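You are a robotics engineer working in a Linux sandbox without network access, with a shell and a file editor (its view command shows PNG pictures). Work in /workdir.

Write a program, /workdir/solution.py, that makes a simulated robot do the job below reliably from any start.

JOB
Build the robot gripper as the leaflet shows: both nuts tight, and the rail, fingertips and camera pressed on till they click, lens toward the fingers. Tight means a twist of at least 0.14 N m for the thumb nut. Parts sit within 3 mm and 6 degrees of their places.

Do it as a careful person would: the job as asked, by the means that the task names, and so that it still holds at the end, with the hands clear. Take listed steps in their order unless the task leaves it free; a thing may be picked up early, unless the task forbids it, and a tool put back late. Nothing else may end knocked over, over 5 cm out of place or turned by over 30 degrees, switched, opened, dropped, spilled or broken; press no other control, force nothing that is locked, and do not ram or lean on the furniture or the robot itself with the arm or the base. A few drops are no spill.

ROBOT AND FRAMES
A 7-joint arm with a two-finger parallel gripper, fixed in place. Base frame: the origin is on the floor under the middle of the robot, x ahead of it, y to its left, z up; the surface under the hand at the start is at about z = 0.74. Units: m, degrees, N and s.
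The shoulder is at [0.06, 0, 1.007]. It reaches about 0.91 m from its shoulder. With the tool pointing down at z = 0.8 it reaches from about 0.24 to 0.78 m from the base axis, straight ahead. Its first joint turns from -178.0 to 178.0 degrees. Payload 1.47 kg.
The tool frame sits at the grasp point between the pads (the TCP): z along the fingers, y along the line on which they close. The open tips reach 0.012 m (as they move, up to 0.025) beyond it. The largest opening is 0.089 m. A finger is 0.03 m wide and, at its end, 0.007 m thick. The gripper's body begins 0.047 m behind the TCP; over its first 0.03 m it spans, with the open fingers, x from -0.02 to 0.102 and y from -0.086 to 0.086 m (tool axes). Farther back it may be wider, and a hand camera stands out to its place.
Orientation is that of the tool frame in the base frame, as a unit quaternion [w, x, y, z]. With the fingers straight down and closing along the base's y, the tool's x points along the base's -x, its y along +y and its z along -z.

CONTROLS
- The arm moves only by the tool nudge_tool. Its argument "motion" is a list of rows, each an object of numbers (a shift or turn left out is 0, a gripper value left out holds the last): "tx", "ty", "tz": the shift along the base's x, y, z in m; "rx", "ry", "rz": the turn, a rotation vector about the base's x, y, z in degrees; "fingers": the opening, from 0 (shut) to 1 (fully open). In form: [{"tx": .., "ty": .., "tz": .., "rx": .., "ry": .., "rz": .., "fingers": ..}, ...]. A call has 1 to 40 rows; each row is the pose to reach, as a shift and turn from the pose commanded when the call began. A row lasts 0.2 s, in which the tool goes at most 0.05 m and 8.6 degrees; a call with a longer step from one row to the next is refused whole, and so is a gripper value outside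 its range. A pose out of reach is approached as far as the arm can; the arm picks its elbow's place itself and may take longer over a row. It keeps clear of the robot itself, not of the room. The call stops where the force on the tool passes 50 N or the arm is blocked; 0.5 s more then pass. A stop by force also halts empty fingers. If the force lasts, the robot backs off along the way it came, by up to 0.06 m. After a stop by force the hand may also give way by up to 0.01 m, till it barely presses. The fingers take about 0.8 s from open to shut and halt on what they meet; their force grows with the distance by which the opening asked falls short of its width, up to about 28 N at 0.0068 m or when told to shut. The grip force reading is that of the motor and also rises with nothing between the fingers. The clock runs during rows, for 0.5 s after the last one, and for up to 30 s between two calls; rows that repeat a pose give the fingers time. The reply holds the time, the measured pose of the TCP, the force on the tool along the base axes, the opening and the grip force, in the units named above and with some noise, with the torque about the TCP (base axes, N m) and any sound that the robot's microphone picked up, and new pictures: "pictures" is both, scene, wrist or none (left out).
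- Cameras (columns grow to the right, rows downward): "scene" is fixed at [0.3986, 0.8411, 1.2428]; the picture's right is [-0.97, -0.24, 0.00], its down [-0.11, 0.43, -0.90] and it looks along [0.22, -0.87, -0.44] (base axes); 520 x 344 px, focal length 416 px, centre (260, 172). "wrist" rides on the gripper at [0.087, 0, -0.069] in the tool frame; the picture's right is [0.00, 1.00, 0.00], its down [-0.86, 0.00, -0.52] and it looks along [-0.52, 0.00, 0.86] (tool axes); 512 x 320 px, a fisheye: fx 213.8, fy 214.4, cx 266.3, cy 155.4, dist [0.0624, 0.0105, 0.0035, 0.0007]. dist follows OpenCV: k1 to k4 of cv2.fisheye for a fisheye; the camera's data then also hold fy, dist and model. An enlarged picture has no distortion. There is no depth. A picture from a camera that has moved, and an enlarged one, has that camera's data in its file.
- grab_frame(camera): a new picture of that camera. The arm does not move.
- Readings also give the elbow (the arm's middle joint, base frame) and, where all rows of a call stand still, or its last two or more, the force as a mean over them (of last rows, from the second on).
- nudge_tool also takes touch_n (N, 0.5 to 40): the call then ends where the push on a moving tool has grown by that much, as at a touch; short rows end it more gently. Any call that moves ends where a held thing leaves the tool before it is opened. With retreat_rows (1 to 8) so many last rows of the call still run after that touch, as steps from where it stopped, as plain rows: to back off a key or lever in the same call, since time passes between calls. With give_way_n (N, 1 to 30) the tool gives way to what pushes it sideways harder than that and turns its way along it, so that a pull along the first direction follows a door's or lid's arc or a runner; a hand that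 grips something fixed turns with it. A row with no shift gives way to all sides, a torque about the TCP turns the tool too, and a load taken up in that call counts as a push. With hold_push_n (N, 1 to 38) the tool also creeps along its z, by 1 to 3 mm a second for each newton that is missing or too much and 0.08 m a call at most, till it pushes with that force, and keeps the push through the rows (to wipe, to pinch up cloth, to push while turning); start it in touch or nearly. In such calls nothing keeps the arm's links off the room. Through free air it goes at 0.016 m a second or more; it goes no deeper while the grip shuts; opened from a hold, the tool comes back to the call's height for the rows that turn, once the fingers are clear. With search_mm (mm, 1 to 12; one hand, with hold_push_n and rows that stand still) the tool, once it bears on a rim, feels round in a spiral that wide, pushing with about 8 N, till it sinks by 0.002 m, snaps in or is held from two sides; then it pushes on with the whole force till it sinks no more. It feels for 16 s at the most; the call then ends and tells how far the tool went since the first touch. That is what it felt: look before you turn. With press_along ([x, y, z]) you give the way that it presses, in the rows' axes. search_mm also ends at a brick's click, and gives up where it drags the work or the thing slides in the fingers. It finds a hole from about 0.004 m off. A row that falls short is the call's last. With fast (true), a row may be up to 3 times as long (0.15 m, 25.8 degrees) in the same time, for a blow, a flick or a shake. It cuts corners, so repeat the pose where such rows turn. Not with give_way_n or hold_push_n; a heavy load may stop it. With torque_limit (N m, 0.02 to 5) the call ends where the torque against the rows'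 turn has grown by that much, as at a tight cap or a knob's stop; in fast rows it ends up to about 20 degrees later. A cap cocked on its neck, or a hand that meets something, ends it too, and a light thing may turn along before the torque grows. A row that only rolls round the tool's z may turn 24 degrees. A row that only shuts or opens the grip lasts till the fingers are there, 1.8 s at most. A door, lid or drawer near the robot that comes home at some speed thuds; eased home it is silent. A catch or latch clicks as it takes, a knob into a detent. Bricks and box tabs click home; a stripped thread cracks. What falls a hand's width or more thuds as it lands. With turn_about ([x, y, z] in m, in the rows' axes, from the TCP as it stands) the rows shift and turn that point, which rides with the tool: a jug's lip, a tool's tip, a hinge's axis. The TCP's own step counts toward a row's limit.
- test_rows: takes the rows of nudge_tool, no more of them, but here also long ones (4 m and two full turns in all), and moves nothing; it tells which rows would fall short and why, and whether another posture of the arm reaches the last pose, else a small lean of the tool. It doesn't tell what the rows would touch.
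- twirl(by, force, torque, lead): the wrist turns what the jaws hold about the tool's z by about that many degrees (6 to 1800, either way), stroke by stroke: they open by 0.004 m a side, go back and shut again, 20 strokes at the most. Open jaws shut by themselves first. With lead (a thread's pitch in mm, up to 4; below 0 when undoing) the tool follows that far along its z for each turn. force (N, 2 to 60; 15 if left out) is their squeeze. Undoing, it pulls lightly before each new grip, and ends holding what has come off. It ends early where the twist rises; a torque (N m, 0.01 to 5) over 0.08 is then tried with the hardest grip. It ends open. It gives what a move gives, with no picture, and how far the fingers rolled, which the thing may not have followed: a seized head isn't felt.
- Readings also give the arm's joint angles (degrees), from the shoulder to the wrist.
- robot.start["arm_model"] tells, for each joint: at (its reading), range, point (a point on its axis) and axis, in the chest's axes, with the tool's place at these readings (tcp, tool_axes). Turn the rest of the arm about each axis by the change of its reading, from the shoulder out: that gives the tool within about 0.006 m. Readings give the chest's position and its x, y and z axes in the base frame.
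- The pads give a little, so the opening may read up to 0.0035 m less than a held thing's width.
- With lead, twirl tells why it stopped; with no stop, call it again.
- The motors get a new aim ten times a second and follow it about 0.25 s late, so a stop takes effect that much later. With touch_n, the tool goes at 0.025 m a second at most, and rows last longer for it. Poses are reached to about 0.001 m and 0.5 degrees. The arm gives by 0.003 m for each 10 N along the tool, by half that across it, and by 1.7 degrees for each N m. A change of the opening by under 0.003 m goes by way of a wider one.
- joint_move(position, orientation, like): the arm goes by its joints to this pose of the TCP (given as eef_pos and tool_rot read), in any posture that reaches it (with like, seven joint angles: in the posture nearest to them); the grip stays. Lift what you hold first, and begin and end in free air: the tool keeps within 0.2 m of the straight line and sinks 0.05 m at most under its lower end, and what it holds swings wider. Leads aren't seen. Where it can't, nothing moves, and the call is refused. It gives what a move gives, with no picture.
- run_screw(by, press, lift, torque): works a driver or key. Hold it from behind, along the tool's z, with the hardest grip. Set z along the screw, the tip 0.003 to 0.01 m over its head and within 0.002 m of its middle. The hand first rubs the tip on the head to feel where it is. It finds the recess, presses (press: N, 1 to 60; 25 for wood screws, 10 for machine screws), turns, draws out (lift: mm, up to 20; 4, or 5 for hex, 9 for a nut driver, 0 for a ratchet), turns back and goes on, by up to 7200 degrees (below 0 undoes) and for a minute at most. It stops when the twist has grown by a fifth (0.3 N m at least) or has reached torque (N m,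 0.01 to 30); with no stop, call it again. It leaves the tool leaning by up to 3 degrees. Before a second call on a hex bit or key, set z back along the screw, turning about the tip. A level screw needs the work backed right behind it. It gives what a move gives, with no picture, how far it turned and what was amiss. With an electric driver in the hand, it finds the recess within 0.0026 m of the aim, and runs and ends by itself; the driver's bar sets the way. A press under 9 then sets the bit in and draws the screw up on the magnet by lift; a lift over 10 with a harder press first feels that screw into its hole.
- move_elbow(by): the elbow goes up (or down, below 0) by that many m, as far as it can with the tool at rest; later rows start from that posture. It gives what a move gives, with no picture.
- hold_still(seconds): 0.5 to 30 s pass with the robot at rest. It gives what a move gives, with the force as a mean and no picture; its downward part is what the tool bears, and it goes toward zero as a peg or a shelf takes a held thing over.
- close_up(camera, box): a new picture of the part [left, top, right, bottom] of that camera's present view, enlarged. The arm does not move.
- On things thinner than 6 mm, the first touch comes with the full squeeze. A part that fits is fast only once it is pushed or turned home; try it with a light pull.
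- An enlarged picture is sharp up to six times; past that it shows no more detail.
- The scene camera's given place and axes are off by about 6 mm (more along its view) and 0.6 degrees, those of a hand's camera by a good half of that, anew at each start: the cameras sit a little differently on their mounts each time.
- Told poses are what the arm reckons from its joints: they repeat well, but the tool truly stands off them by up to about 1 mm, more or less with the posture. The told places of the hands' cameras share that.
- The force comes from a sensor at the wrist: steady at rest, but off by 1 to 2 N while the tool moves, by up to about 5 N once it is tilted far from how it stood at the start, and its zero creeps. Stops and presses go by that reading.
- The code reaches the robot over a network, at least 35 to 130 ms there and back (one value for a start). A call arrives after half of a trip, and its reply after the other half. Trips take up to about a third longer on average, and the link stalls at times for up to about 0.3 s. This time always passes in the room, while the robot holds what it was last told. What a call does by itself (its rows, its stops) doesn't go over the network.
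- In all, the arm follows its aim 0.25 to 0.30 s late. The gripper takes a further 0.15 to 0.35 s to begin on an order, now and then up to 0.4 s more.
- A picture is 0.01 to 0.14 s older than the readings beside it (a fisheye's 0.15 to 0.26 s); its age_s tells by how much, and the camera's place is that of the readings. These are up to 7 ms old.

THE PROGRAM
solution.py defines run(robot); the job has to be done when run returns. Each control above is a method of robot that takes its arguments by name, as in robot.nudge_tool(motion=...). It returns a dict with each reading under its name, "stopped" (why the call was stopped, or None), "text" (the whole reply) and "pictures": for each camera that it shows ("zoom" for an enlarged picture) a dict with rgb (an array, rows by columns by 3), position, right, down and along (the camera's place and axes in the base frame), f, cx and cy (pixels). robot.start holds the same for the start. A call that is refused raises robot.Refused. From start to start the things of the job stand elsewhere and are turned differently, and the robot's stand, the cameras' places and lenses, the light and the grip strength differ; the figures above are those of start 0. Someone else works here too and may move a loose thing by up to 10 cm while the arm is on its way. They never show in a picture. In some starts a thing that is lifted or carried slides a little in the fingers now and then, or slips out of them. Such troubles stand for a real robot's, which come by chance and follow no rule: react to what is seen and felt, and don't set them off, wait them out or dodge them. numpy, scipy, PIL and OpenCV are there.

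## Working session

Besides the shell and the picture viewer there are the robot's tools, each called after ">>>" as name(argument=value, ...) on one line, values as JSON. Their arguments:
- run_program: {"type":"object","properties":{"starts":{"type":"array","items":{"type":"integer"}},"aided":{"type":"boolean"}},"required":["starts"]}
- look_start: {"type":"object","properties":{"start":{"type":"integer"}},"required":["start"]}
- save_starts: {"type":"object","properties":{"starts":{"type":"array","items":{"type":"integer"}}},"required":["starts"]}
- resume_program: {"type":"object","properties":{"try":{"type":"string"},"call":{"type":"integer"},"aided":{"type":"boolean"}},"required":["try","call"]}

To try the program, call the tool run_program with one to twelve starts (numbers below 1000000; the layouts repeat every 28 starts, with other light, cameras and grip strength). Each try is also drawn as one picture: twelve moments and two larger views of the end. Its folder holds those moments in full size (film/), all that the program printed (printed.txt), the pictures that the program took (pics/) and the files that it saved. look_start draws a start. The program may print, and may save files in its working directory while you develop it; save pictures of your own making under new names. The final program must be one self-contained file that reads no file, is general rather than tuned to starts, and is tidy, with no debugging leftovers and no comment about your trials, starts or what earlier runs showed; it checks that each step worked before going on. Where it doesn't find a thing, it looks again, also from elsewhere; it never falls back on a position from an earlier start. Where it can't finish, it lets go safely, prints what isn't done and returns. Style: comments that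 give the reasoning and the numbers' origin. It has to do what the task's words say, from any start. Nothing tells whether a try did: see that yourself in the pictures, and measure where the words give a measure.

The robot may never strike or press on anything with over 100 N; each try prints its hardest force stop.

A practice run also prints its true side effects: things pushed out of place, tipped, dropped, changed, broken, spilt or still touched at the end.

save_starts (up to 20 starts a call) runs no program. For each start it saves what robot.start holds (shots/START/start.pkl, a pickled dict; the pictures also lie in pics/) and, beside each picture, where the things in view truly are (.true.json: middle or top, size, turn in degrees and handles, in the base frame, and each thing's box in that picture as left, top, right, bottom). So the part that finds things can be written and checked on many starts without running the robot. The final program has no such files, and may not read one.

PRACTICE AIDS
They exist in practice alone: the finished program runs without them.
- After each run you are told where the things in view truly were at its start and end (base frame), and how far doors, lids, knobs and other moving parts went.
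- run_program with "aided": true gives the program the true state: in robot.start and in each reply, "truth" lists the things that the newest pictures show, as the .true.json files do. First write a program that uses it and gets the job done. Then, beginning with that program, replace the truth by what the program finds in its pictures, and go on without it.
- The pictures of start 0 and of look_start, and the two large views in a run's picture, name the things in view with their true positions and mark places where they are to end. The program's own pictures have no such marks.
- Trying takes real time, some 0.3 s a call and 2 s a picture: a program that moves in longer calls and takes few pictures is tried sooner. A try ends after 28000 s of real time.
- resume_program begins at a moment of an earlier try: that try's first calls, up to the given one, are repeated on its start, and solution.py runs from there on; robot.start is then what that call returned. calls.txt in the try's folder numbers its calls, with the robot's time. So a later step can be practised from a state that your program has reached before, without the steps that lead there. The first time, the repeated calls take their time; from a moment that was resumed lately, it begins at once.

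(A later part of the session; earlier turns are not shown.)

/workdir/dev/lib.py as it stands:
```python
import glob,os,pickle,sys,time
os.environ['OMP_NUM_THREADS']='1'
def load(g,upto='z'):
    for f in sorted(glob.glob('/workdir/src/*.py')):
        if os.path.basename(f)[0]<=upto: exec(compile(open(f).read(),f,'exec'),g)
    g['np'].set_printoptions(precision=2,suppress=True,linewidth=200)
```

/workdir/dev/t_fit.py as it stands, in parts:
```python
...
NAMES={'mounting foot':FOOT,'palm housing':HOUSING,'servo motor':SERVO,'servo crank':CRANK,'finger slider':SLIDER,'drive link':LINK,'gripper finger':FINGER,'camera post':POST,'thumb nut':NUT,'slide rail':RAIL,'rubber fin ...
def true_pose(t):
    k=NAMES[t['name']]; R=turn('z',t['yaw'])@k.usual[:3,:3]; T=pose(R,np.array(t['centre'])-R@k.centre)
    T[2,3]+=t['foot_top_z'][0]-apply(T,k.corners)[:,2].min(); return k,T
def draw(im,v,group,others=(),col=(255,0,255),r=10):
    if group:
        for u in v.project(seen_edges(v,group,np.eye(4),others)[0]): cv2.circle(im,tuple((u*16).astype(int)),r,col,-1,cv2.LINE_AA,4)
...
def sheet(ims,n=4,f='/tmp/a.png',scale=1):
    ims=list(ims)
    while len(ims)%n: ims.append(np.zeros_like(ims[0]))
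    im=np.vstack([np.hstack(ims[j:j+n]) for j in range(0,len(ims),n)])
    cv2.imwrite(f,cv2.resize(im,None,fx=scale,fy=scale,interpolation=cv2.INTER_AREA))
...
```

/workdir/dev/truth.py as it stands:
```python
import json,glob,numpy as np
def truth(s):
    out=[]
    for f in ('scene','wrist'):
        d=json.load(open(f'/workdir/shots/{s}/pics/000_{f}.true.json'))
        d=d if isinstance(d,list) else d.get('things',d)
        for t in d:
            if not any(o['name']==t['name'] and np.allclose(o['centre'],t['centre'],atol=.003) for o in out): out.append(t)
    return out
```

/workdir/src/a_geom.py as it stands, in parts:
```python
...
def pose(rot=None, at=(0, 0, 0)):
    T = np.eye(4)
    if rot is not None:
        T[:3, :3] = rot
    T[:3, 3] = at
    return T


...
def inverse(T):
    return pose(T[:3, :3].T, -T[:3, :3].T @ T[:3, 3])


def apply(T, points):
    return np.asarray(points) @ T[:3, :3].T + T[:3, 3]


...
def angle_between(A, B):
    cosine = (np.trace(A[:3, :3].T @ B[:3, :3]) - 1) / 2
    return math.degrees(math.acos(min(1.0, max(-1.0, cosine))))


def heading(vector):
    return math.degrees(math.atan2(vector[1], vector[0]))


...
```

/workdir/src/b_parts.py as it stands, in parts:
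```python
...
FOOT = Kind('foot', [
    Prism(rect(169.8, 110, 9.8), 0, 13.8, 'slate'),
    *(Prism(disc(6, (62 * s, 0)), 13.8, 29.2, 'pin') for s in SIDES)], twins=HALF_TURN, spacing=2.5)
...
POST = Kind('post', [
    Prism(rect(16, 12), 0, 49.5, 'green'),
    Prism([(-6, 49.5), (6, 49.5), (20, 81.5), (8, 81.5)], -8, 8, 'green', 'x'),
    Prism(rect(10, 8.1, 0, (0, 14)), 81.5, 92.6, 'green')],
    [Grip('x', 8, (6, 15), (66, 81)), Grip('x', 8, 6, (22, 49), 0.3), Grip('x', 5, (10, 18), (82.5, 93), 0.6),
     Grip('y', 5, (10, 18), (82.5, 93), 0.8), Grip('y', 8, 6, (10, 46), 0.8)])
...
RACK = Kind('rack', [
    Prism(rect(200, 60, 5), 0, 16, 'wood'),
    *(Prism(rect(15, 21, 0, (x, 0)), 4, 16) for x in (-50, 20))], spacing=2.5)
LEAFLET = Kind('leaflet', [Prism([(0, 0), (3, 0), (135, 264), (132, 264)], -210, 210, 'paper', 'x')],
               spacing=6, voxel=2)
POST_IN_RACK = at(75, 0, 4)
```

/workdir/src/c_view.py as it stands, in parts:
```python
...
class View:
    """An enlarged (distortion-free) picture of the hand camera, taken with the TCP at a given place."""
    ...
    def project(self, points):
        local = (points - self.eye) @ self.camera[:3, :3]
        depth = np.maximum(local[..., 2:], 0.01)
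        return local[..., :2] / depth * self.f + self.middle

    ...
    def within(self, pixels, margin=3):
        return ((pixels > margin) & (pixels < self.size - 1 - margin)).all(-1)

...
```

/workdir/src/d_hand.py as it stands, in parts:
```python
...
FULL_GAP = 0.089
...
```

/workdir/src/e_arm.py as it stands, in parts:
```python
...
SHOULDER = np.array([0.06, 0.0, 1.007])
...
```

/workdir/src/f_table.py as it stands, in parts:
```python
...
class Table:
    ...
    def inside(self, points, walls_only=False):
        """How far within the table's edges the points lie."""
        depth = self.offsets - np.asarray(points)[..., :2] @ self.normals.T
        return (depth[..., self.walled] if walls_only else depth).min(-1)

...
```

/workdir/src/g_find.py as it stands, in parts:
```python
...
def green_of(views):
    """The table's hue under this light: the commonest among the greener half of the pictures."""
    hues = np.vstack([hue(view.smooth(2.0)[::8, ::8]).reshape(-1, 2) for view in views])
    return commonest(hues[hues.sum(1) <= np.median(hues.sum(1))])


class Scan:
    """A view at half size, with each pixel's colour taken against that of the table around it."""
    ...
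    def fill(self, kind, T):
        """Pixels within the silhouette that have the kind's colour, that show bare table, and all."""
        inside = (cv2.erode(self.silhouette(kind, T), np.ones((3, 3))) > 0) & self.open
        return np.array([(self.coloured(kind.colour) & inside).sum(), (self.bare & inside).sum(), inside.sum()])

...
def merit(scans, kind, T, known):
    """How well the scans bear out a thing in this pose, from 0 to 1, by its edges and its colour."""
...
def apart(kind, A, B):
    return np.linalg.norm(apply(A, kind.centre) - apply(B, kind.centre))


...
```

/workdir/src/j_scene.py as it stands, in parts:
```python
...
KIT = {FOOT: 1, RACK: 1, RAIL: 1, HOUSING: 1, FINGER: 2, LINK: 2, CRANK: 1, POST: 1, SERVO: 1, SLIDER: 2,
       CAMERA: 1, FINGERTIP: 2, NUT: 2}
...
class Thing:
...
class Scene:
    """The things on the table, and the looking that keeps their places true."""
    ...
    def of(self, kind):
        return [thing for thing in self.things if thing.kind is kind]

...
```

View /workdir/start0/pics/000_scene.png

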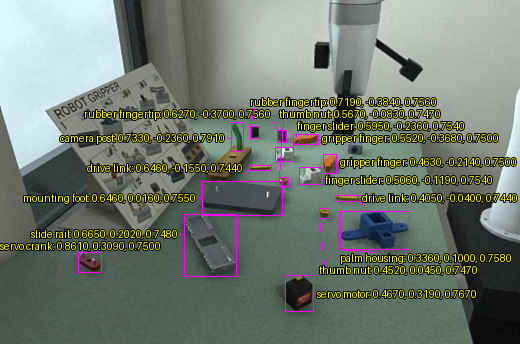

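>>> run_program(starts=[1,2,3,5,6,7,8,9,10,11,12,13])

```text
start 1: the program ran to its end; ended at 28 s after 16 calls; force stops 0; side effects: none; picture: runs/012_start1/film.png
truly, at the start (base frame, m): mounting foot middle [0.438, 0.243, 0.755], turned -174.0 degrees; palm housing middle [0.498, 0.46, 0.758], turned 9.0 degrees; servo motor middle [0.671, 0.255, 0.767], turned 150.0 degrees; servo crank middle [0.641, 0.369, 0.75], turned 143.0 degrees; finger slider middle [0.583, 0.29, 0.754], turned -148.0 degrees; drive link middle [0.519, 0.091, 0.744], turned -48.0 degrees; gripper finger middle [0.638, 0.11, 0.75], turned -146.0 degrees; finger slider middle [0.541, -0.096, 0.754], turned -59.0 degrees; drive link middle [0.738, 0.229, 0.744], turned 14.0 degrees; gripper finger middle [0.607, -0.003, 0.75], turned 62.0 degrees; camera post middle [0.742, -0.06, 0.791], turned -90.0 degrees; thumb nut middle [0.587, 0.559, 0.747], turned 172.0 degrees; thumb nut middle [0.568, 0.194, 0.747], turned -135.0 degrees; slide rail middle [0.736, 0.389, 0.748], turned -97.0 degrees; rubber fingertip middle [0.369, 0.0, 0.756], turned -137.0 degrees; rubber fingertip middle [0.857, -0.06, 0.756], turned -70.0 degrees
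truly, at the end (base frame, m): mounting foot middle [0.438, 0.243, 0.755], turned -174.0 degrees; palm housing middle [0.498, 0.46, 0.758], turned 9.0 degrees; servo motor middle [0.671, 0.255, 0.767], turned 150.0 degrees; servo crank middle [0.641, 0.369, 0.75], turned 143.0 degrees; finger slider middle [0.583, 0.29, 0.754], turned -148.0 degrees; drive link middle [0.519, 0.091, 0.744], turned -48.0 degrees; gripper finger middle [0.638, 0.11, 0.75], turned -146.0 degrees; finger slider middle [0.541, -0.096, 0.754], turned -59.0 degrees; drive link middle [0.738, 0.229, 0.744], turned 14.0 degrees; gripper finger middle [0.607, -0.003, 0.75], turned 62.0 degrees; camera post middle [0.742, -0.06, 0.791], turned -90.0 degrees; thumb nut middle [0.587, 0.559, 0.747], turned 172.0 degrees; thumb nut middle [0.568, 0.194, 0.747], turned -135.0 degrees; slide rail middle [0.736, 0.389, 0.748], turned -97.0 degrees; rubber fingertip middle [0.369, 0.0, 0.756], turned -137.0 degrees; rubber fingertip middle [0.857, -0.06, 0.756], turned -70.0 degrees
9 27.6 [] 2 [8.9, -52.0, 3.1, 161.5, 3.0, 52.3, -2.2]

start 2: the program ran to its end; ended at 25 s after 16 calls; force stops 0; side effects: none; picture: runs/012_start2/film.png
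truly, at the start (base frame, m): mounting foot middle [0.606, 0.104, 0.755], turned -92.0 degrees; palm housing middle [0.551, 0.345, 0.758], turned -86.0 degrees; servo motor middle [0.708, 0.244, 0.767], turned -69.0 degrees; servo crank middle [0.628, 0.454, 0.75], turned 82.0 degrees; finger slider middle [0.58, -0.079, 0.754], turned 102.0 degrees; drive link middle [0.723, 0.175, 0.744], turned 177.0 degrees; gripper finger middle [0.466, 0.143, 0.75], turned 2.0 degrees; finger slider middle [0.635, -0.203, 0.754], turned -93.0 degrees; drive link middle [0.581, -0.254, 0.744], turned 77.0 degrees; gripper finger middle [0.462, -0.125, 0.75], turned -86.0 degrees; camera post middle [0.738, -0.121, 0.791], turned -91.0 degrees; thumb nut middle [0.491, 0.225, 0.747], turned 154.0 degrees; thumb nut middle [0.65, 0.228, 0.747], turned -169.0 degrees; slide rail middle [0.792, 0.343, 0.748], turned -173.0 degrees; rubber fingertip middle [0.463, -0.185, 0.756], turned 175.0 degrees; rubber fingertip middle [0.735, -0.215, 0.756], turned -23.0 degrees
truly, at the end (base frame, m): mounting foot middle [0.606, 0.104, 0.755], turned -92.0 degrees; palm housing middle [0.551, 0.345, 0.758], turned -86.0 degrees; servo motor middle [0.708, 0.244, 0.767], turned -69.0 degrees; servo crank middle [0.628, 0.454, 0.75], turned 82.0 degrees; finger slider middle [0.58, -0.079, 0.754], turned 102.0 degrees; drive link middle [0.723, 0.175, 0.744], turned 177.0 degrees; gripper finger middle [0.466, 0.143, 0.75], turned 2.0 degrees; finger slider middle [0.635, -0.203, 0.754], turned -93.0 degrees; drive link middle [0.581, -0.254, 0.744], turned 77.0 degrees; gripper finger middle [0.462, -0.125, 0.75], turned -86.0 degrees; camera post middle [0.738, -0.121, 0.791],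 turned -91.0 degrees; thumb nut middle [0.491, 0.225, 0.747], turned 154.0 degrees; thumb nut middle [0.65, 0.228, 0.747], turned -169.0 degrees; slide rail middle [0.792, 0.343, 0.748], turned -173.0 degrees; rubber fingertip middle [0.463, -0.185, 0.756], turned 175.0 degrees; rubber fingertip middle [0.735, -0.215, 0.756], turned -23.0 degrees
9 24.5 [] 2 [37.4, -22.9, 10.2, 143.3, 6.0, 41.1, -4.7]

start 3: the program ran to its end; ended at 56 s after 22 calls; force stops 0; side effects: none; picture: runs/012_start3/film.png
truly, at the start (base frame, m): mounting foot middle [0.492, 0.137, 0.755], turned -4.0 degrees; palm housing middle [0.421, 0.319, 0.758], turned 67.0 degrees; servo motor middle [0.575, 0.479, 0.767], turned 154.0 degrees; servo crank middle [0.538, 0.375, 0.75], turned -173.0 degrees; finger slider middle [0.447, -0.295, 0.754], turned -56.0 degrees; drive link middle [0.614, -0.22, 0.744], turned -78.0 degrees; gripper finger middle [0.649, -0.044, 0.75], turned 122.0 degrees; finger slider middle [0.721, -0.232, 0.754], turned -14.0 degrees; drive link middle [0.58, -0.296, 0.744], turned -68.0 degrees; gripper finger middle [0.636, -0.093, 0.75], turned 140.0 degrees; camera post middle [0.759, -0.135, 0.791], turned -91.0 degrees; thumb nut middle [0.608, 0.027, 0.747], turned -159.0 degrees; thumb nut middle [0.64, 0.423, 0.747], turned 98.0 degrees; slide rail middle [0.652, 0.282, 0.748], turned 102.0 degrees; rubber fingertip middle [0.527, -0.132, 0.756], turned -153.0 degrees; rubber fingertip middle [0.475, -0.035, 0.756], turned -70.0 degrees
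truly, at the end (base frame, m): mounting foot middle [0.492, 0.137, 0.755], turned -4.0 degrees; palm housing middle [0.421, 0.319, 0.758], turned 67.0 degrees; servo motor middle [0.575, 0.479, 0.767], turned 154.0 degrees; servo crank middle [0.538, 0.375, 0.75], turned -173.0 degrees; finger slider middle [0.447, -0.295, 0.754], turned -56.0 degrees; drive link middle [0.614, -0.22, 0.744], turned -78.0 degrees; gripper finger middle [0.649, -0.044, 0.75], turned 122.0 degrees; finger slider middle [0.721, -0.232, 0.754], turned -14.0 degrees; drive link middle [0.58, -0.296, 0.744], turned -68.0 degrees; gripper finger middle [0.636, -0.093, 0.75], turned 140.0 degrees; camera post middle [0.759, -0.135, 0.791], turned -91.0 degrees; thumb nut middle [0.608, 0.027, 0.747], turned -159.0 degrees; thumb nut middle [0.64, 0.423, 0.747], turned 98.0 degrees; slide rail middle [0.652, 0.282, 0.748], turned 102.0 degrees; rubber fingertip middle [0.527, -0.132, 0.756], turned -153.0 degrees; rubber fingertip middle [0.475, -0.035, 0.756], turned -70.0 degrees
12 56.2 [] 2 [44.4, 2.8, 15.9, 118.0, -1.1, 41.0, 1.2]

start 5: the program ran to its end; ended at 72 s after 26 calls; force stops 0; side effects: none; picture: runs/012_start5/film.png
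truly, at the start (base frame, m): mounting foot middle [0.397, 0.084, 0.755], turned -47.0 degrees; palm housing middle [0.47, 0.294, 0.758], turned -161.0 degrees; servo motor middle [0.672, 0.375, 0.767], turned -62.0 degrees; servo crank middle [0.582, 0.44, 0.75], turned 11.0 degrees; finger slider middle [0.57, 0.128, 0.754], turned -73.0 degrees; drive link middle [0.373, -0.104, 0.744], turned 82.0 degrees; gripper finger middle [0.695, -0.005, 0.75], turned -112.0 degrees; finger slider middle [0.563, -0.388, 0.754], turned -15.0 degrees; drive link middle [0.55, -0.083, 0.744], turned -126.0 degrees; gripper finger middle [0.462, -0.338, 0.75], turned -121.0 degrees; camera post middle [0.691, -0.264, 0.791], turned -104.0 degrees; thumb nut middle [0.589, -0.009, 0.747], turned 95.0 degrees; thumb nut middle [0.569, -0.164, 0.747], turned -11.0 degrees; slide rail middle [0.714, 0.156, 0.748], turned -90.0 degrees; rubber fingertip middle [0.681, -0.346, 0.756], turned 111.0 degrees; rubber fingertip middle [0.521, -0.163, 0.756], turned -65.0 degrees
truly, at the end (base frame, m): mounting foot middle [0.397, 0.084, 0.755], turned -47.0 degrees; palm housing middle [0.47, 0.294, 0.758], turned -161.0 degrees; servo motor middle [0.672, 0.375, 0.767], turned -62.0 degrees; servo crank middle [0.582, 0.44, 0.75], turned 11.0 degrees; finger slider middle [0.57, 0.128, 0.754], turned -73.0 degrees; drive link middle [0.373, -0.104, 0.744], turned 82.0 degrees; gripper finger middle [0.695, -0.005, 0.75], turned -112.0 degrees; finger slider middle [0.563, -0.388, 0.754], turned -15.0 degrees; drive link middle [0.55, -0.083, 0.744], turned -126.0 degrees; gripper finger middle [0.462, -0.338, 0.75], turned -121.0 degrees; camera post middle [0.691, -0.264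, 0.791], turned -104.0 degrees; thumb nut middle [0.589, -0.009, 0.747], turned 95.0 degrees; thumb nut middle [0.569, -0.164, 0.747], turned -11.0 degrees; slide rail middle [0.714, 0.156, 0.748], turned -90.0 degrees; rubber fingertip middle [0.681, -0.346, 0.756], turned 111.0 degrees; rubber fingertip middle [0.521, -0.163, 0.756], turned -65.0 degrees
14 71.8 [] 2 [-23.4, 25.1, -15.5, 89.5, 9.5, 46.2, -5.6]

start 6: the program ran to its end; ended at 18 s after 14 calls; force stops 0; side effects: none; picture: runs/012_start6/film.png
truly, at the start (base frame, m): mounting foot middle [0.371, 0.365, 0.755], turned 6.0 degrees; palm housing middle [0.241, 0.52, 0.758], turned -173.0 degrees; servo motor middle [0.276, 0.805, 0.767], turned 30.0 degrees; servo crank middle [0.324, 0.621, 0.75], turned 49.0 degrees; finger slider middle [0.474, 0.588, 0.754], turned 19.0 degrees; drive link middle [0.555, 0.457, 0.744], turned 147.0 degrees; gripper finger middle [0.631, 0.365, 0.75], turned -158.0 degrees; finger slider middle [0.538, 0.223, 0.754], turned 61.0 degrees; drive link middle [0.485, 0.524, 0.744], turned 43.0 degrees; gripper finger middle [0.718, 0.074, 0.75], turned -49.0 degrees; camera post middle [0.744, 0.407, 0.791], turned -49.0 degrees; thumb nut middle [0.298, 0.7, 0.747], turned -6.0 degrees; thumb nut middle [0.55, 0.396, 0.747], turned -22.0 degrees; slide rail middle [0.423, 0.729, 0.748], turned -38.0 degrees; rubber fingertip middle [0.597, 0.304, 0.756], turned -55.0 degrees; rubber fingertip middle [0.5, 0.452, 0.756], turned -23.0 degrees
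truly, at the end (base frame, m): mounting foot middle [0.371, 0.365, 0.755], turned 6.0 degrees; palm housing middle [0.241, 0.52, 0.758], turned -173.0 degrees; servo motor middle [0.276, 0.805, 0.767], turned 30.0 degrees; servo crank middle [0.324, 0.621, 0.75], turned 49.0 degrees; finger slider middle [0.474, 0.588, 0.754], turned 19.0 degrees; drive link middle [0.555, 0.457, 0.744], turned 147.0 degrees; gripper finger middle [0.631, 0.365, 0.75], turned -158.0 degrees; finger slider middle [0.538, 0.223, 0.754], turned 61.0 degrees; drive link middle [0.485, 0.524, 0.744], turned 43.0 degrees; gripper finger middle [0.718, 0.074, 0.75], turned -49.0 degrees; camera post middle [0.744, 0.407, 0.791], turned -49.0 degrees; thumb nut middle [0.298, 0.7, 0.747], turned -6.0 degrees; thumb nut middle [0.55, 0.396, 0.747], turned -22.0 degrees; slide rail middle [0.423, 0.729, 0.748], turned -38.0 degrees; rubber fingertip middle [0.597, 0.304, 0.756], turned -55.0 degrees; rubber fingertip middle [0.5, 0.452, 0.756], turned -23.0 degrees
8 18.3 [] 2 [61.9, -22.5, 9.5, 142.9, 5.9, 41.6, -4.7]

start 7: the program ran to its end; ended at 23 s after 16 calls; force stops 0; side effects: none; picture: runs/012_start7/film.png
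truly, at the start (base frame, m): mounting foot middle [0.584, -0.05, 0.755], turned -84.0 degrees; palm housing middle [0.539, 0.146, 0.758], turned 1.0 degrees; servo motor middle [0.739, 0.257, 0.767], turned 142.0 degrees; servo crank middle [0.621, 0.299, 0.75], turned 108.0 degrees; finger slider middle [0.582, -0.197, 0.754], turned -171.0 degrees; drive link middle [0.39, -0.347, 0.744], turned 52.0 degrees; gripper finger middle [0.571, -0.393, 0.75], turned -72.0 degrees; finger slider middle [0.56, -0.318, 0.754], turned 60.0 degrees; drive link middle [0.815, -0.395, 0.744], turned -170.0 degrees; gripper finger middle [0.421, -0.212, 0.75], turned -46.0 degrees; camera post middle [0.721, -0.296, 0.791], turned -95.0 degrees; thumb nut middle [0.561, 0.068, 0.747], turned -1.0 degrees; thumb nut middle [0.448, 0.319, 0.747], turned -78.0 degrees; slide rail middle [0.717, 0.094, 0.748], turned -101.0 degrees; rubber fingertip middle [0.381, -0.287, 0.756], turned 1.0 degrees; rubber fingertip middle [0.462, -0.439, 0.756], turned -133.0 degrees
truly, at the end (base frame, m): mounting foot middle [0.584, -0.05, 0.755], turned -84.0 degrees; palm housing middle [0.539, 0.146, 0.758], turned 1.0 degrees; servo motor middle [0.739, 0.257, 0.767], turned 142.0 degrees; servo crank middle [0.621, 0.299, 0.75], turned 108.0 degrees; finger slider middle [0.582, -0.197, 0.754], turned -171.0 degrees; drive link middle [0.39, -0.347, 0.744], turned 52.0 degrees; gripper finger middle [0.571, -0.393, 0.75], turned -72.0 degrees; finger slider middle [0.56, -0.318, 0.754], turned 60.0 degrees; drive link middle [0.815, -0.395, 0.744], turned -170.0 degrees; gripper finger middle [0.421, -0.212, 0.75], turned -46.0 degrees; camera post middle [0.721, -0.296, 0.791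], turned -95.0 degrees; thumb nut middle [0.561, 0.068, 0.747], turned -1.0 degrees; thumb nut middle [0.448, 0.319, 0.747], turned -78.0 degrees; slide rail middle [0.717, 0.094, 0.748], turned -101.0 degrees; rubber fingertip middle [0.381, -0.287, 0.756], turned 1.0 degrees; rubber fingertip middle [0.462, -0.439, 0.756], turned -133.0 degrees
9 22.5 [] 2 [-25.3, 2.9, -23.0, 118.1, 1.8, 40.8, -1.2]

start 8: the program ran to its end; ended at 22 s after 16 calls; force stops 0; side effects: none; picture: runs/012_start8/film.png
truly, at the start (base frame, m): mounting foot middle [0.575, 0.105, 0.755], turned -90.0 degrees; palm housing middle [0.553, 0.403, 0.758], turned 79.0 degrees; servo motor middle [0.518, 0.269, 0.767], turned 5.0 degrees; servo crank middle [0.646, 0.292, 0.75], turned -138.0 degrees; finger slider middle [0.701, -0.306, 0.754], turned -158.0 degrees; drive link middle [0.543, -0.196, 0.744], turned -12.0 degrees; gripper finger middle [0.68, 0.062, 0.75], turned 150.0 degrees; finger slider middle [0.469, -0.163, 0.754], turned 170.0 degrees; drive link middle [0.424, -0.03, 0.744], turned -53.0 degrees; gripper finger middle [0.416, 0.062, 0.75], turned -38.0 degrees; camera post middle [0.732, -0.174, 0.791], turned -90.0 degrees; thumb nut middle [0.625, -0.038, 0.747], turned 99.0 degrees; thumb nut middle [0.749, 0.048, 0.747], turned -104.0 degrees; slide rail middle [0.749, 0.313, 0.748], turned -87.0 degrees; rubber fingertip middle [0.726, 0.172, 0.756], turned -105.0 degrees; rubber fingertip middle [0.539, -0.028, 0.756], turned 162.0 degrees
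truly, at the end (base frame, m): mounting foot middle [0.575, 0.105, 0.755], turned -90.0 degrees; palm housing middle [0.553, 0.403, 0.758], turned 79.0 degrees; servo motor middle [0.518, 0.269, 0.767], turned 5.0 degrees; servo crank middle [0.646, 0.292, 0.75], turned -138.0 degrees; finger slider middle [0.701, -0.306, 0.754], turned -158.0 degrees; drive link middle [0.543, -0.196, 0.744], turned -12.0 degrees; gripper finger middle [0.68, 0.062, 0.75], turned 150.0 degrees; finger slider middle [0.469, -0.163, 0.754], turned 170.0 degrees; drive link middle [0.424, -0.03, 0.744], turned -53.0 degrees; gripper finger middle [0.416, 0.062, 0.75], turned -38.0 degrees; camera post middle [0.732, -0.174, 0.791], turned -90.0 degrees; thumb nut middle [0.625, -0.038, 0.747], turned 99.0 degrees; thumb nut middle [0.749, 0.048, 0.747], turned -104.0 degrees; slide rail middle [0.749, 0.313, 0.748], turned -87.0 degrees; rubber fingertip middle [0.726, 0.172, 0.756], turned -105.0 degrees; rubber fingertip middle [0.539, -0.028, 0.756], turned 162.0 degrees
9 21.9 [] 2 [29.8, 3.4, 24.8, 117.5, -2.7, 41.7, 2.1]

start 9: the program ran to its end; ended at 86 s after 28 calls; force stops 0; side effects: none; picture: runs/012_start9/film.png
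truly, at the start (base frame, m): mounting foot middle [0.469, 0.126, 0.755], turned 125.0 degrees; palm housing middle [0.602, 0.315, 0.758], turned 172.0 degrees; servo motor middle [0.602, 0.2, 0.767], turned -88.0 degrees; servo crank middle [0.704, 0.197, 0.75], turned -107.0 degrees; finger slider middle [0.491, -0.042, 0.754], turned 96.0 degrees; drive link middle [0.455, -0.361, 0.744], turned 136.0 degrees; gripper finger middle [0.63, -0.163, 0.75], turned 114.0 degrees; finger slider middle [0.431, -0.065, 0.754], turned 123.0 degrees; drive link middle [0.655, -0.229, 0.744], turned 163.0 degrees; gripper finger middle [0.605, -0.085, 0.75], turned -68.0 degrees; camera post middle [0.758, -0.224, 0.791], turned -90.0 degrees; thumb nut middle [0.72, 0.335, 0.747], turned -140.0 degrees; thumb nut middle [0.782, 0.322, 0.747], turned -75.0 degrees; slide rail middle [0.697, 0.073, 0.748], turned -130.0 degrees; rubber fingertip middle [0.661, -0.363, 0.756], turned -119.0 degrees; rubber fingertip middle [0.688, -0.278, 0.756], turned 49.0 degrees
truly, at the end (base frame, m): mounting foot middle [0.469, 0.126, 0.755], turned 125.0 degrees; palm housing middle [0.602, 0.315, 0.758], turned 172.0 degrees; servo motor middle [0.602, 0.2, 0.767], turned -88.0 degrees; servo crank middle [0.704, 0.197, 0.75], turned -107.0 degrees; finger slider middle [0.491, -0.042, 0.754], turned 96.0 degrees; drive link middle [0.455, -0.361, 0.744], turned 136.0 degrees; gripper finger middle [0.63, -0.163, 0.75], turned 114.0 degrees; finger slider middle [0.431, -0.065, 0.754], turned 123.0 degrees; drive link middle [0.655, -0.229, 0.744], turned 163.0 degrees; gripper finger middle [0.605, -0.085, 0.75], turned -68.0 degrees; camera post middle [0.758, -0.224,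 0.791], turned -90.0 degrees; thumb nut middle [0.72, 0.335, 0.747], turned -140.0 degrees; thumb nut middle [0.782, 0.322, 0.747], turned -75.0 degrees; slide rail middle [0.697, 0.073, 0.748], turned -130.0 degrees; rubber fingertip middle [0.661, -0.363, 0.756], turned -119.0 degrees; rubber fingertip middle [0.688, -0.278, 0.756], turned 49.0 degrees
15 85.6 [] 2 [29.5, 26.4, -6.7, 90.7, 5.4, 35.0, -3.3]

start 10: the program ran to its end; ended at 26 s after 16 calls; force stops 0; side effects: none; picture: runs/012_start10/film.png
truly, at the start (base frame, m): mounting foot middle [0.626, 0.135, 0.755], turned 87.0 degrees; palm housing middle [0.514, 0.303, 0.758], turned 8.0 degrees; servo motor middle [0.744, 0.094, 0.767], turned -4.0 degrees; servo crank middle [0.567, 0.447, 0.75], turned -129.0 degrees; finger slider middle [0.551, -0.232, 0.754], turned -19.0 degrees; drive link middle [0.434, -0.061, 0.744], turned -156.0 degrees; gripper finger middle [0.473, -0.171, 0.75], turned -17.0 degrees; finger slider middle [0.757, -0.002, 0.754], turned 50.0 degrees; drive link middle [0.506, -0.075, 0.744], turned 126.0 degrees; gripper finger middle [0.601, -0.054, 0.75], turned -91.0 degrees; camera post middle [0.713, -0.283, 0.791], turned -96.0 degrees; thumb nut middle [0.417, 0.211, 0.747], turned -92.0 degrees; thumb nut middle [0.39, 0.107, 0.747], turned -48.0 degrees; slide rail middle [0.75, 0.249, 0.748], turned -89.0 degrees; rubber fingertip middle [0.593, -0.289, 0.756], turned 31.0 degrees; rubber fingertip middle [0.793, -0.239, 0.756], turned 30.0 degrees
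truly, at the end (base frame, m): mounting foot middle [0.626, 0.135, 0.755], turned 87.0 degrees; palm housing middle [0.514, 0.303, 0.758], turned 8.0 degrees; servo motor middle [0.744, 0.094, 0.767], turned -4.0 degrees; servo crank middle [0.567, 0.447, 0.75], turned -129.0 degrees; finger slider middle [0.551, -0.232, 0.754], turned -19.0 degrees; drive link middle [0.434, -0.061, 0.744], turned -156.0 degrees; gripper finger middle [0.473, -0.171, 0.75], turned -17.0 degrees; finger slider middle [0.757, -0.002, 0.754], turned 50.0 degrees; drive link middle [0.506, -0.075, 0.744], turned 126.0 degrees; gripper finger middle [0.601, -0.054, 0.75], turned -91.0 degrees; camera post middle [0.713, -0.283, 0.791], turned -96.0 degrees; thumb nut middle [0.417, 0.211, 0.747], turned -92.0 degrees; thumb nut middle [0.39, 0.107, 0.747], turned -48.0 degrees; slide rail middle [0.75, 0.249, 0.748], turned -89.0 degrees; rubber fingertip middle [0.593, -0.289, 0.756], turned 31.0 degrees; rubber fingertip middle [0.793, -0.239, 0.756], turned 30.0 degrees
9 25.8 [] 2 [48.5, -53.3, -16.1, 160.3, -18.4, 55.2, 14.9]

start 11: the program ran to its end; ended at 46 s after 20 calls; force stops 0; side effects: none; picture: runs/012_start11/film.png
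truly, at the start (base frame, m): mounting foot middle [0.533, 0.001, 0.755], turned -20.0 degrees; palm housing middle [0.489, 0.385, 0.758], turned -35.0 degrees; servo motor middle [0.537, 0.149, 0.767], turned 61.0 degrees; servo crank middle [0.636, 0.433, 0.75], turned 90.0 degrees; finger slider middle [0.695, 0.055, 0.754], turned -117.0 degrees; drive link middle [0.834, -0.316, 0.744], turned 130.0 degrees; gripper finger middle [0.591, -0.142, 0.75], turned -40.0 degrees; finger slider middle [0.645, -0.263, 0.754], turned 167.0 degrees; drive link middle [0.693, -0.061, 0.744], turned 27.0 degrees; gripper finger middle [0.62, -0.384, 0.75], turned 136.0 degrees; camera post middle [0.751, -0.292, 0.791], turned -91.0 degrees; thumb nut middle [0.834, 0.273, 0.747], turned -133.0 degrees; thumb nut middle [0.563, 0.267, 0.747], turned 104.0 degrees; slide rail middle [0.691, 0.198, 0.748], turned -90.0 degrees; rubber fingertip middle [0.448, -0.173, 0.756], turned -85.0 degrees; rubber fingertip middle [0.678, -0.175, 0.756], turned -138.0 degrees
truly, at the end (base frame, m): mounting foot middle [0.533, 0.001, 0.755], turned -20.0 degrees; palm housing middle [0.489, 0.385, 0.758], turned -35.0 degrees; servo motor middle [0.537, 0.149, 0.767], turned 61.0 degrees; servo crank middle [0.636, 0.433, 0.75], turned 90.0 degrees; finger slider middle [0.695, 0.055, 0.754], turned -117.0 degrees; drive link middle [0.834, -0.316, 0.744], turned 130.0 degrees; gripper finger middle [0.591, -0.142, 0.75], turned -40.0 degrees; finger slider middle [0.645, -0.263, 0.754], turned 167.0 degrees; drive link middle [0.693, -0.061, 0.744], turned 27.0 degrees; gripper finger middle [0.62, -0.384, 0.75], turned 136.0 degrees; camera post middle [0.751, -0.292, 0.791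], turned -91.0 degrees; thumb nut middle [0.834, 0.273, 0.747], turned -133.0 degrees; thumb nut middle [0.563, 0.267, 0.747], turned 104.0 degrees; slide rail middle [0.691, 0.198, 0.748], turned -90.0 degrees; rubber fingertip middle [0.448, -0.173, 0.756], turned -85.0 degrees; rubber fingertip middle [0.678, -0.175, 0.756], turned -138.0 degrees
11 45.8 [] 2 [-6.6, 35.1, 47.3, 88.6, -38.4, 41.9, 22.4]

start 12: the program ran to its end; ended at 24 s after 18 calls; force stops 0; side effects: none; picture: runs/012_start12/film.png
truly, at the start (base frame, m): mounting foot middle [0.657, -0.005, 0.755], turned -4.0 degrees; palm housing middle [0.577, 0.264, 0.758], turned -81.0 degrees; servo motor middle [0.461, -0.012, 0.767], turned 72.0 degrees; servo crank middle [0.67, 0.377, 0.75], turned 78.0 degrees; finger slider middle [0.426, -0.163, 0.754], turned 66.0 degrees; drive link middle [0.374, -0.285, 0.744], turned -2.0 degrees; gripper finger middle [0.674, -0.347, 0.75], turned 91.0 degrees; finger slider middle [0.522, -0.114, 0.754], turned -22.0 degrees; drive link middle [0.67, 0.139, 0.744], turned -141.0 degrees; gripper finger middle [0.601, -0.145, 0.75], turned 177.0 degrees; camera post middle [0.742, -0.26, 0.791], turned -90.0 degrees; thumb nut middle [0.6, 0.409, 0.747], turned 151.0 degrees; thumb nut middle [0.495, 0.233, 0.747], turned -30.0 degrees; slide rail middle [0.747, 0.277, 0.748], turned -28.0 degrees; rubber fingertip middle [0.553, -0.292, 0.756], turned -56.0 degrees; rubber fingertip middle [0.508, -0.267, 0.756], turned 32.0 degrees
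truly, at the end (base frame, m): mounting foot middle [0.657, -0.005, 0.755], turned -4.0 degrees; palm housing middle [0.577, 0.264, 0.758], turned -81.0 degrees; servo motor middle [0.461, -0.012, 0.767], turned 72.0 degrees; servo crank middle [0.67, 0.377, 0.75], turned 78.0 degrees; finger slider middle [0.426, -0.163, 0.754], turned 66.0 degrees; drive link middle [0.374, -0.285, 0.744], turned -2.0 degrees; gripper finger middle [0.674, -0.347, 0.75], turned 91.0 degrees; finger slider middle [0.522, -0.114, 0.754], turned -22.0 degrees; drive link middle [0.67, 0.139, 0.744], turned -141.0 degrees; gripper finger middle [0.601, -0.145, 0.75], turned 177.0 degrees; camera post middle [0.742, -0.26, 0.791], turned -90.0 degrees; thumb nut middle [0.6, 0.409, 0.747], turned 151.0 degrees; thumb nut middle [0.495, 0.233, 0.747], turned -30.0 degrees; slide rail middle [0.747, 0.277, 0.748], turned -28.0 degrees; rubber fingertip middle [0.553, -0.292, 0.756], turned -56.0 degrees; rubber fingertip middle [0.508, -0.267, 0.756], turned 32.0 degrees
10 24.1 [] 2 [-3.6, 3.9, -44.9, 118.0, 3.6, 41.0, -2.5]

start 13: the program ran to its end; ended at 22 s after 16 calls; force stops 0; side effects: none; picture: runs/012_start13/film.png
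truly, at the start (base frame, m): mounting foot middle [0.572, 0.06, 0.755], turned 89.0 degrees; palm housing middle [0.408, 0.059, 0.758], turned 57.0 degrees; servo motor middle [0.694, 0.069, 0.767], turned -171.0 degrees; servo crank middle [0.535, 0.244, 0.75], turned -130.0 degrees; finger slider middle [0.614, -0.421, 0.754], turned 158.0 degrees; drive link middle [0.727, -0.369, 0.744], turned -57.0 degrees; gripper finger middle [0.485, -0.259, 0.75], turned 34.0 degrees; finger slider middle [0.579, -0.192, 0.754], turned 91.0 degrees; drive link middle [0.44, -0.145, 0.744], turned 13.0 degrees; gripper finger middle [0.631, -0.325, 0.75], turned -2.0 degrees; camera post middle [0.717, -0.278, 0.791], turned -90.0 degrees; thumb nut middle [0.472, 0.268, 0.747], turned -120.0 degrees; slide rail middle [0.634, 0.259, 0.748], turned -85.0 degrees; rubber fingertip middle [0.809, -0.275, 0.756], turned -29.0 degrees; rubber fingertip middle [0.639, -0.117, 0.756], turned 172.0 degrees; wrist camera middle [0.451, -0.357, 0.755], turned 5.0 degrees
truly, at the end (base frame, m): mounting foot middle [0.572, 0.06, 0.755], turned 89.0 degrees; palm housing middle [0.408, 0.059, 0.758], turned 57.0 degrees; servo motor middle [0.694, 0.069, 0.767], turned -171.0 degrees; servo crank middle [0.535, 0.244, 0.75], turned -130.0 degrees; finger slider middle [0.614, -0.421, 0.754], turned 158.0 degrees; drive link middle [0.727, -0.369, 0.744], turned -57.0 degrees; gripper finger middle [0.485, -0.259, 0.75], turned 34.0 degrees; finger slider middle [0.579, -0.192, 0.754], turned 91.0 degrees; drive link middle [0.44, -0.145, 0.744], turned 13.0 degrees; gripper finger middle [0.631, -0.325, 0.75], turned -2.0 degrees; camera post middle [0.717, -0.278, 0.791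], turned -90.0 degrees; thumb nut middle [0.74, 0.024, 0.747], turned -110.0 degrees; thumb nut middle [0.472, 0.268, 0.747], turned -120.0 degrees; slide rail middle [0.634, 0.259, 0.748], turned -85.0 degrees; rubber fingertip middle [0.809, -0.275, 0.756], turned -29.0 degrees; rubber fingertip middle [0.639, -0.117, 0.756], turned 172.0 degrees
9 21.4 [] 2 [-20.9, 25.0, -11.3, 89.2, 7.4, 46.3, -4.4]
```

```bash
cd /workdir; cat > dev/scenes.py <<'EOF'
from t_fit import *
import json
KINDS={k.name:k for k in [*KIT,LEAFLET]}
class FakeArm: pass
def scene_of(s):
    """A scene from a saved survey if there is one, else from the truth."""
    pics=pickle.load(open(f'/workdir/shots/{s}/start.pkl','rb'))['pictures']
    sc=Scene(FakeArm(),pics)
    fs=sorted(glob.glob(f'/workdir/runs/*_start{s}/scene.pkl'))
    if fs:
        d=pickle.load(open(fs[-1],'rb')); vars(sc.table).update(d['table'])
        sc.things=[Thing(KINDS[n],T) for n,T in d['things']]
    else:
        for t in truth(s):
            if t['name'] in NAMES: sc.things.append(Thing(*true_pose(t)))
        for p in sc.of(POST): sc.things.append(Thing(RACK,p.pose@inverse(POST_IN_RACK)))
    return sc,bool(fs)
if __name__=='__main__':
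    for s in range(28):
        sc,real=scene_of(s); errs=[]
        if real:
            for t in truth(s):
                if t['name'] in NAMES:
                    k,T=true_pose(t); b=min(sc.of(k),key=lambda x:apart(k,x.pose,T))
                    errs.append((round(apart(k,b.pose,T)*1e3,1),round(min(angle_between(b.pose@tw,T) for tw in k.twins),1),k.name))
        r=lambda th:np.linalg.norm((th.middle-SHOULDER)[:2])
        f=sc.of(FOOT)[0]; p=sc.of(POST)[0]
        print(s,'foot r %.2f y-dir %4.0f'%(r(f),(heading(f.pose[:3,1])-heading(f.middle-SHOULDER)+90)%180-90),'post r %.3f dir %4.0f'%(r(p),heading(p.pose[:3,1])-heading(p.middle-SHOULDER)),
          'far:',' '.join('%s%.2f'%(t.kind.name[:4],r(t)) for t in sc.things if r(t)>.72 and t.kind not in(POST,RACK,LEAFLET)), (max(errs),max((e for e in errs if e[2]!='nut'),key=lambda e:e[1])) if errs else '')
EOF
cd dev && python scenes.py | sed 's/np.float64//g'
```

```text
0 foot r 0.59 y-dir   88 post r 0.714 dir   14 far: cran0.86 fing0.76 (((3.2), 1.2, 'rail'), ((0.8), 7.3, 'link'))
1 foot r 0.45 y-dir   63 post r 0.685 dir    4 far: rail0.78 fing0.80 nut0.77 (((1.8), 0.3, 'finger'), ((0.9), 1.1, 'fingertip'))
2 foot r 0.55 y-dir  -13 post r 0.687 dir   11 far: rail0.81 cran0.73 (((3.1), 2.0, 'post'), ((3.1), 2.0, 'post'))
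3 foot r 0.45 y-dir   69 post r 0.711 dir    9 far: slid0.93 (((525.5), 11.8, 'rail'), ((281.7), 42.1, 'slider'))
4 foot r 0.61 y-dir   -5 post r 0.778 dir   14 far: nut0.75 (((826.3), 20.6, 'servo'), ((826.3), 20.6, 'servo'))
5 foot r 0.35 y-dir   29 post r 0.683 dir   11 far:  (((517.5), 62.6, 'servo'), ((517.5), 62.6, 'servo'))
6 foot r 0.48 y-dir   47 post r 0.796 dir   10 far: serv0.83 nut0.74 (((531.8), 6.6, 'rail'), ((531.8), 6.6, 'rail'))
7 foot r 0.53 y-dir   11 post r 0.724 dir   20 far: link0.85 serv0.73 (((1.5), 0.2, 'crank'), ((1.0), 1.4, 'fingertip'))
8 foot r 0.53 y-dir  -11 post r 0.695 dir   15 far: rail0.76 (((2.0), 0.1, 'foot'), ((0.6), 0.9, 'link'))
9 foot r 0.43 y-dir   18 post r 0.734 dir   17 far: nut0.79 nut0.74 (((3.5), 5.0, 'nut'), ((1.8), 1.1, 'fingertip'))
10 foot r 0.58 y-dir  -17 post r 0.712 dir   17 far: rail0.73 fing0.77 (((1.4), 0.2, 'foot'), ((0.9), 0.6, 'servo'))
11 foot r 0.47 y-dir   69 post r 0.749 dir   24 far: link0.83 nut0.82 (((349.7), 60.8, 'servo'), ((349.7), 60.8, 'servo'))
12 foot r 0.60 y-dir   86 post r 0.730 dir   21 far: rail0.76 (((963.2), 28.1, 'rail'), ((963.2), 28.1, 'rail'))
13 foot r 0.52 y-dir   -8 post r 0.714 dir   23 far: link0.76 (((765.4), 5.2, 'rail'), ((232.6), 21.0, 'fingertip'))
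14 foot r 0.46 y-dir   86 post r 0.709 dir   15 far: hous0.75 serv0.75 nut0.85 
15 foot r 0.42 y-dir  -90 post r 0.811 dir   24 far: serv0.80 
16 foot r 0.58 y-dir   11 post r 0.776 dir   26 far: slid0.76 fing0.80 
17 foot r 0.53 y-dir  -12 post r 0.723 dir   18 far: rail0.82 
18 foot r 0.42 y-dir   61 post r 0.795 dir   23 far: serv0.81 fing0.79 
19 foot r 0.45 y-dir   87 post r 0.701 dir   13 far: slid0.76 rail0.74 fing0.76 
20 foot r 0.47 y-dir   -5 post r 0.840 dir   35 far: slid0.72 link0.80 nut0.79 rail0.82 
21 foot r 0.52 y-dir   10 post r 0.763 dir   27 far: slid0.79 
22 foot r 0.52 y-dir   -1 post r 0.713 dir   31 far:  
23 foot r 0.52 y-dir   -6 post r 0.710 dir   17 far: serv0.83 fing0.79 nut0.74 
24 foot r 0.60 y-dir  -31 post r 0.673 dir   22 far: hous0.74 serv0.83 cran0.72 slid0.74 rail0.85 
25 foot r 0.36 y-dir    5 post r 0.748 dir   20 far: serv0.79 link0.81 
26 foot r 0.62 y-dir   23 post r 0.862 dir   31 far: link0.74 slid0.76 rail0.72 fing0.76 
27 foot r 0.41 y-dir   43 post r 0.655 dir   27 far: fing0.78 rail0.74 
```

```bash
cd /workdir/dev; cat > t_bad.py <<'EOF'
from scenes import *
def views_of(s):
    f=sorted(glob.glob(f'/workdir/runs/*_start{s}/scene.pkl'))[-1]
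    d=pickle.load(open(f,'rb')); L=[l for l in pickle.load(open(f.replace('scene.pkl','log.pkl'),'rb')) if l['tag']=='survey']
    return L,[View(l['pic'],l['tcp'],d['mount']) for l in L]
if __name__=='__main__':
  ims=[]
  for s in map(int,sys.argv[1:]):
    sc,_=scene_of(s); L,V=views_of(s); tr=[true_pose(t) for t in truth(s) if t['name'] in NAMES]
    for th in sc.things:
        c=[T for k,T in tr if k is th.kind]
        if len(c)==KIT.get(th.kind) and min(apart(th.kind,T,th.pose) for T in c)>.01:
            g=green_of(V); scans=[Scan(v,g,FULL_GAP) for v in V]
            lost=max(c,key=lambda T:min(apart(th.kind,T,o.pose) for o in sc.of(th.kind)))
            for T in (th.pose,lost):
                sh=[x for x in scans if x.view.within(x.view.project(apply(T,th.kind.points))).mean()>.2]
                print(s,th.kind.name,apply(T,th.kind.centre),'inside %.2f'%sc.table.inside(apply(T,th.kind.centre)),len(sh),'merit %.2f'%(merit(sh,th.kind,T,[]) if sh else -1), sum(x.fill(th.kind,T) for x in sh))
                k=int(np.argmin([np.abs(v.project(apply(T,th.kind.centre))-256).max() for v in V]))
                im=img(L[k]['pic']); draw(im,V[k],[(th.kind,T)]); cv2.putText(im,f'{s} {th.kind.name}',(5,25),0,.8,(0,255,255),2); ims.append(im)
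  sheet(ims,6,scale=.6)
EOF
python t_bad.py 3 4 5 6 11 12 13
```

```text
3 rail [0.18 0.51 0.75] inside -0.01 1 merit 0.62 [2934    0 2934]
3 rail [0.65 0.28 0.75] inside 0.33 3 merit 0.54 [7107 1165 8403]
3 servo [0.19 0.18 0.77] inside -0.01 1 merit 0.88 [436   0 443]
3 servo [0.57 0.48 0.77] inside 0.25 2 merit 0.79 [ 971   28 1385]
3 slider [ 0.82 -0.53  0.75] inside -0.03 1 merit 0.90 [590   0 590]
3 slider [ 0.45 -0.29  0.75] inside 0.22 3 merit 0.89 [1704    0 1771]
4 servo [ 0.21 -0.14  0.77] inside -0.03 1 merit 0.82 [502   0 517]
4 servo [0.85 0.38 0.77] inside 0.22 2 merit 0.78 [1187    5 1887]
5 servo [0.19 0.19 0.77] inside 0.01 1 merit 0.86 [354   0 399]
5 servo [0.67 0.38 0.77] inside 0.28 3 merit 0.80 [1413    3 1966]
6 rail [0.04 0.36 0.75] inside -0.01 1 merit 0.64 [2624    0 2685]
6 rail [0.42 0.73 0.75] inside 0.29 2 merit 0.59 [4729 1188 5988]
11 servo [0.19 0.18 0.77] inside 0.01 1 merit 0.83 [335   0 384]
11 servo [0.54 0.15 0.77] inside 0.36 3 merit 0.56 [1195   74 1884]
12 rail [ 0.46 -0.64  0.75] inside -0.00 1 merit 0.67 [4392    0 4482]
12 rail [0.75 0.28 0.75] inside 0.28 3 merit 0.47 [4749 1006 7390]
13 rail [ 0.18 -0.36  0.75] inside -0.01 1 merit 0.74 [2361    0 2361]
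13 rail [0.63 0.26 0.75] inside 0.37 3 merit 0.65 [7724 1393 9268]
13 fingertip [ 0.2  -0.25  0.76] inside 0.01 1 merit 0.82 [277   0 297]
13 fingertip [ 0.81 -0.28  0.76] inside 0.19 2 merit 0.78 [298   0 485]
```

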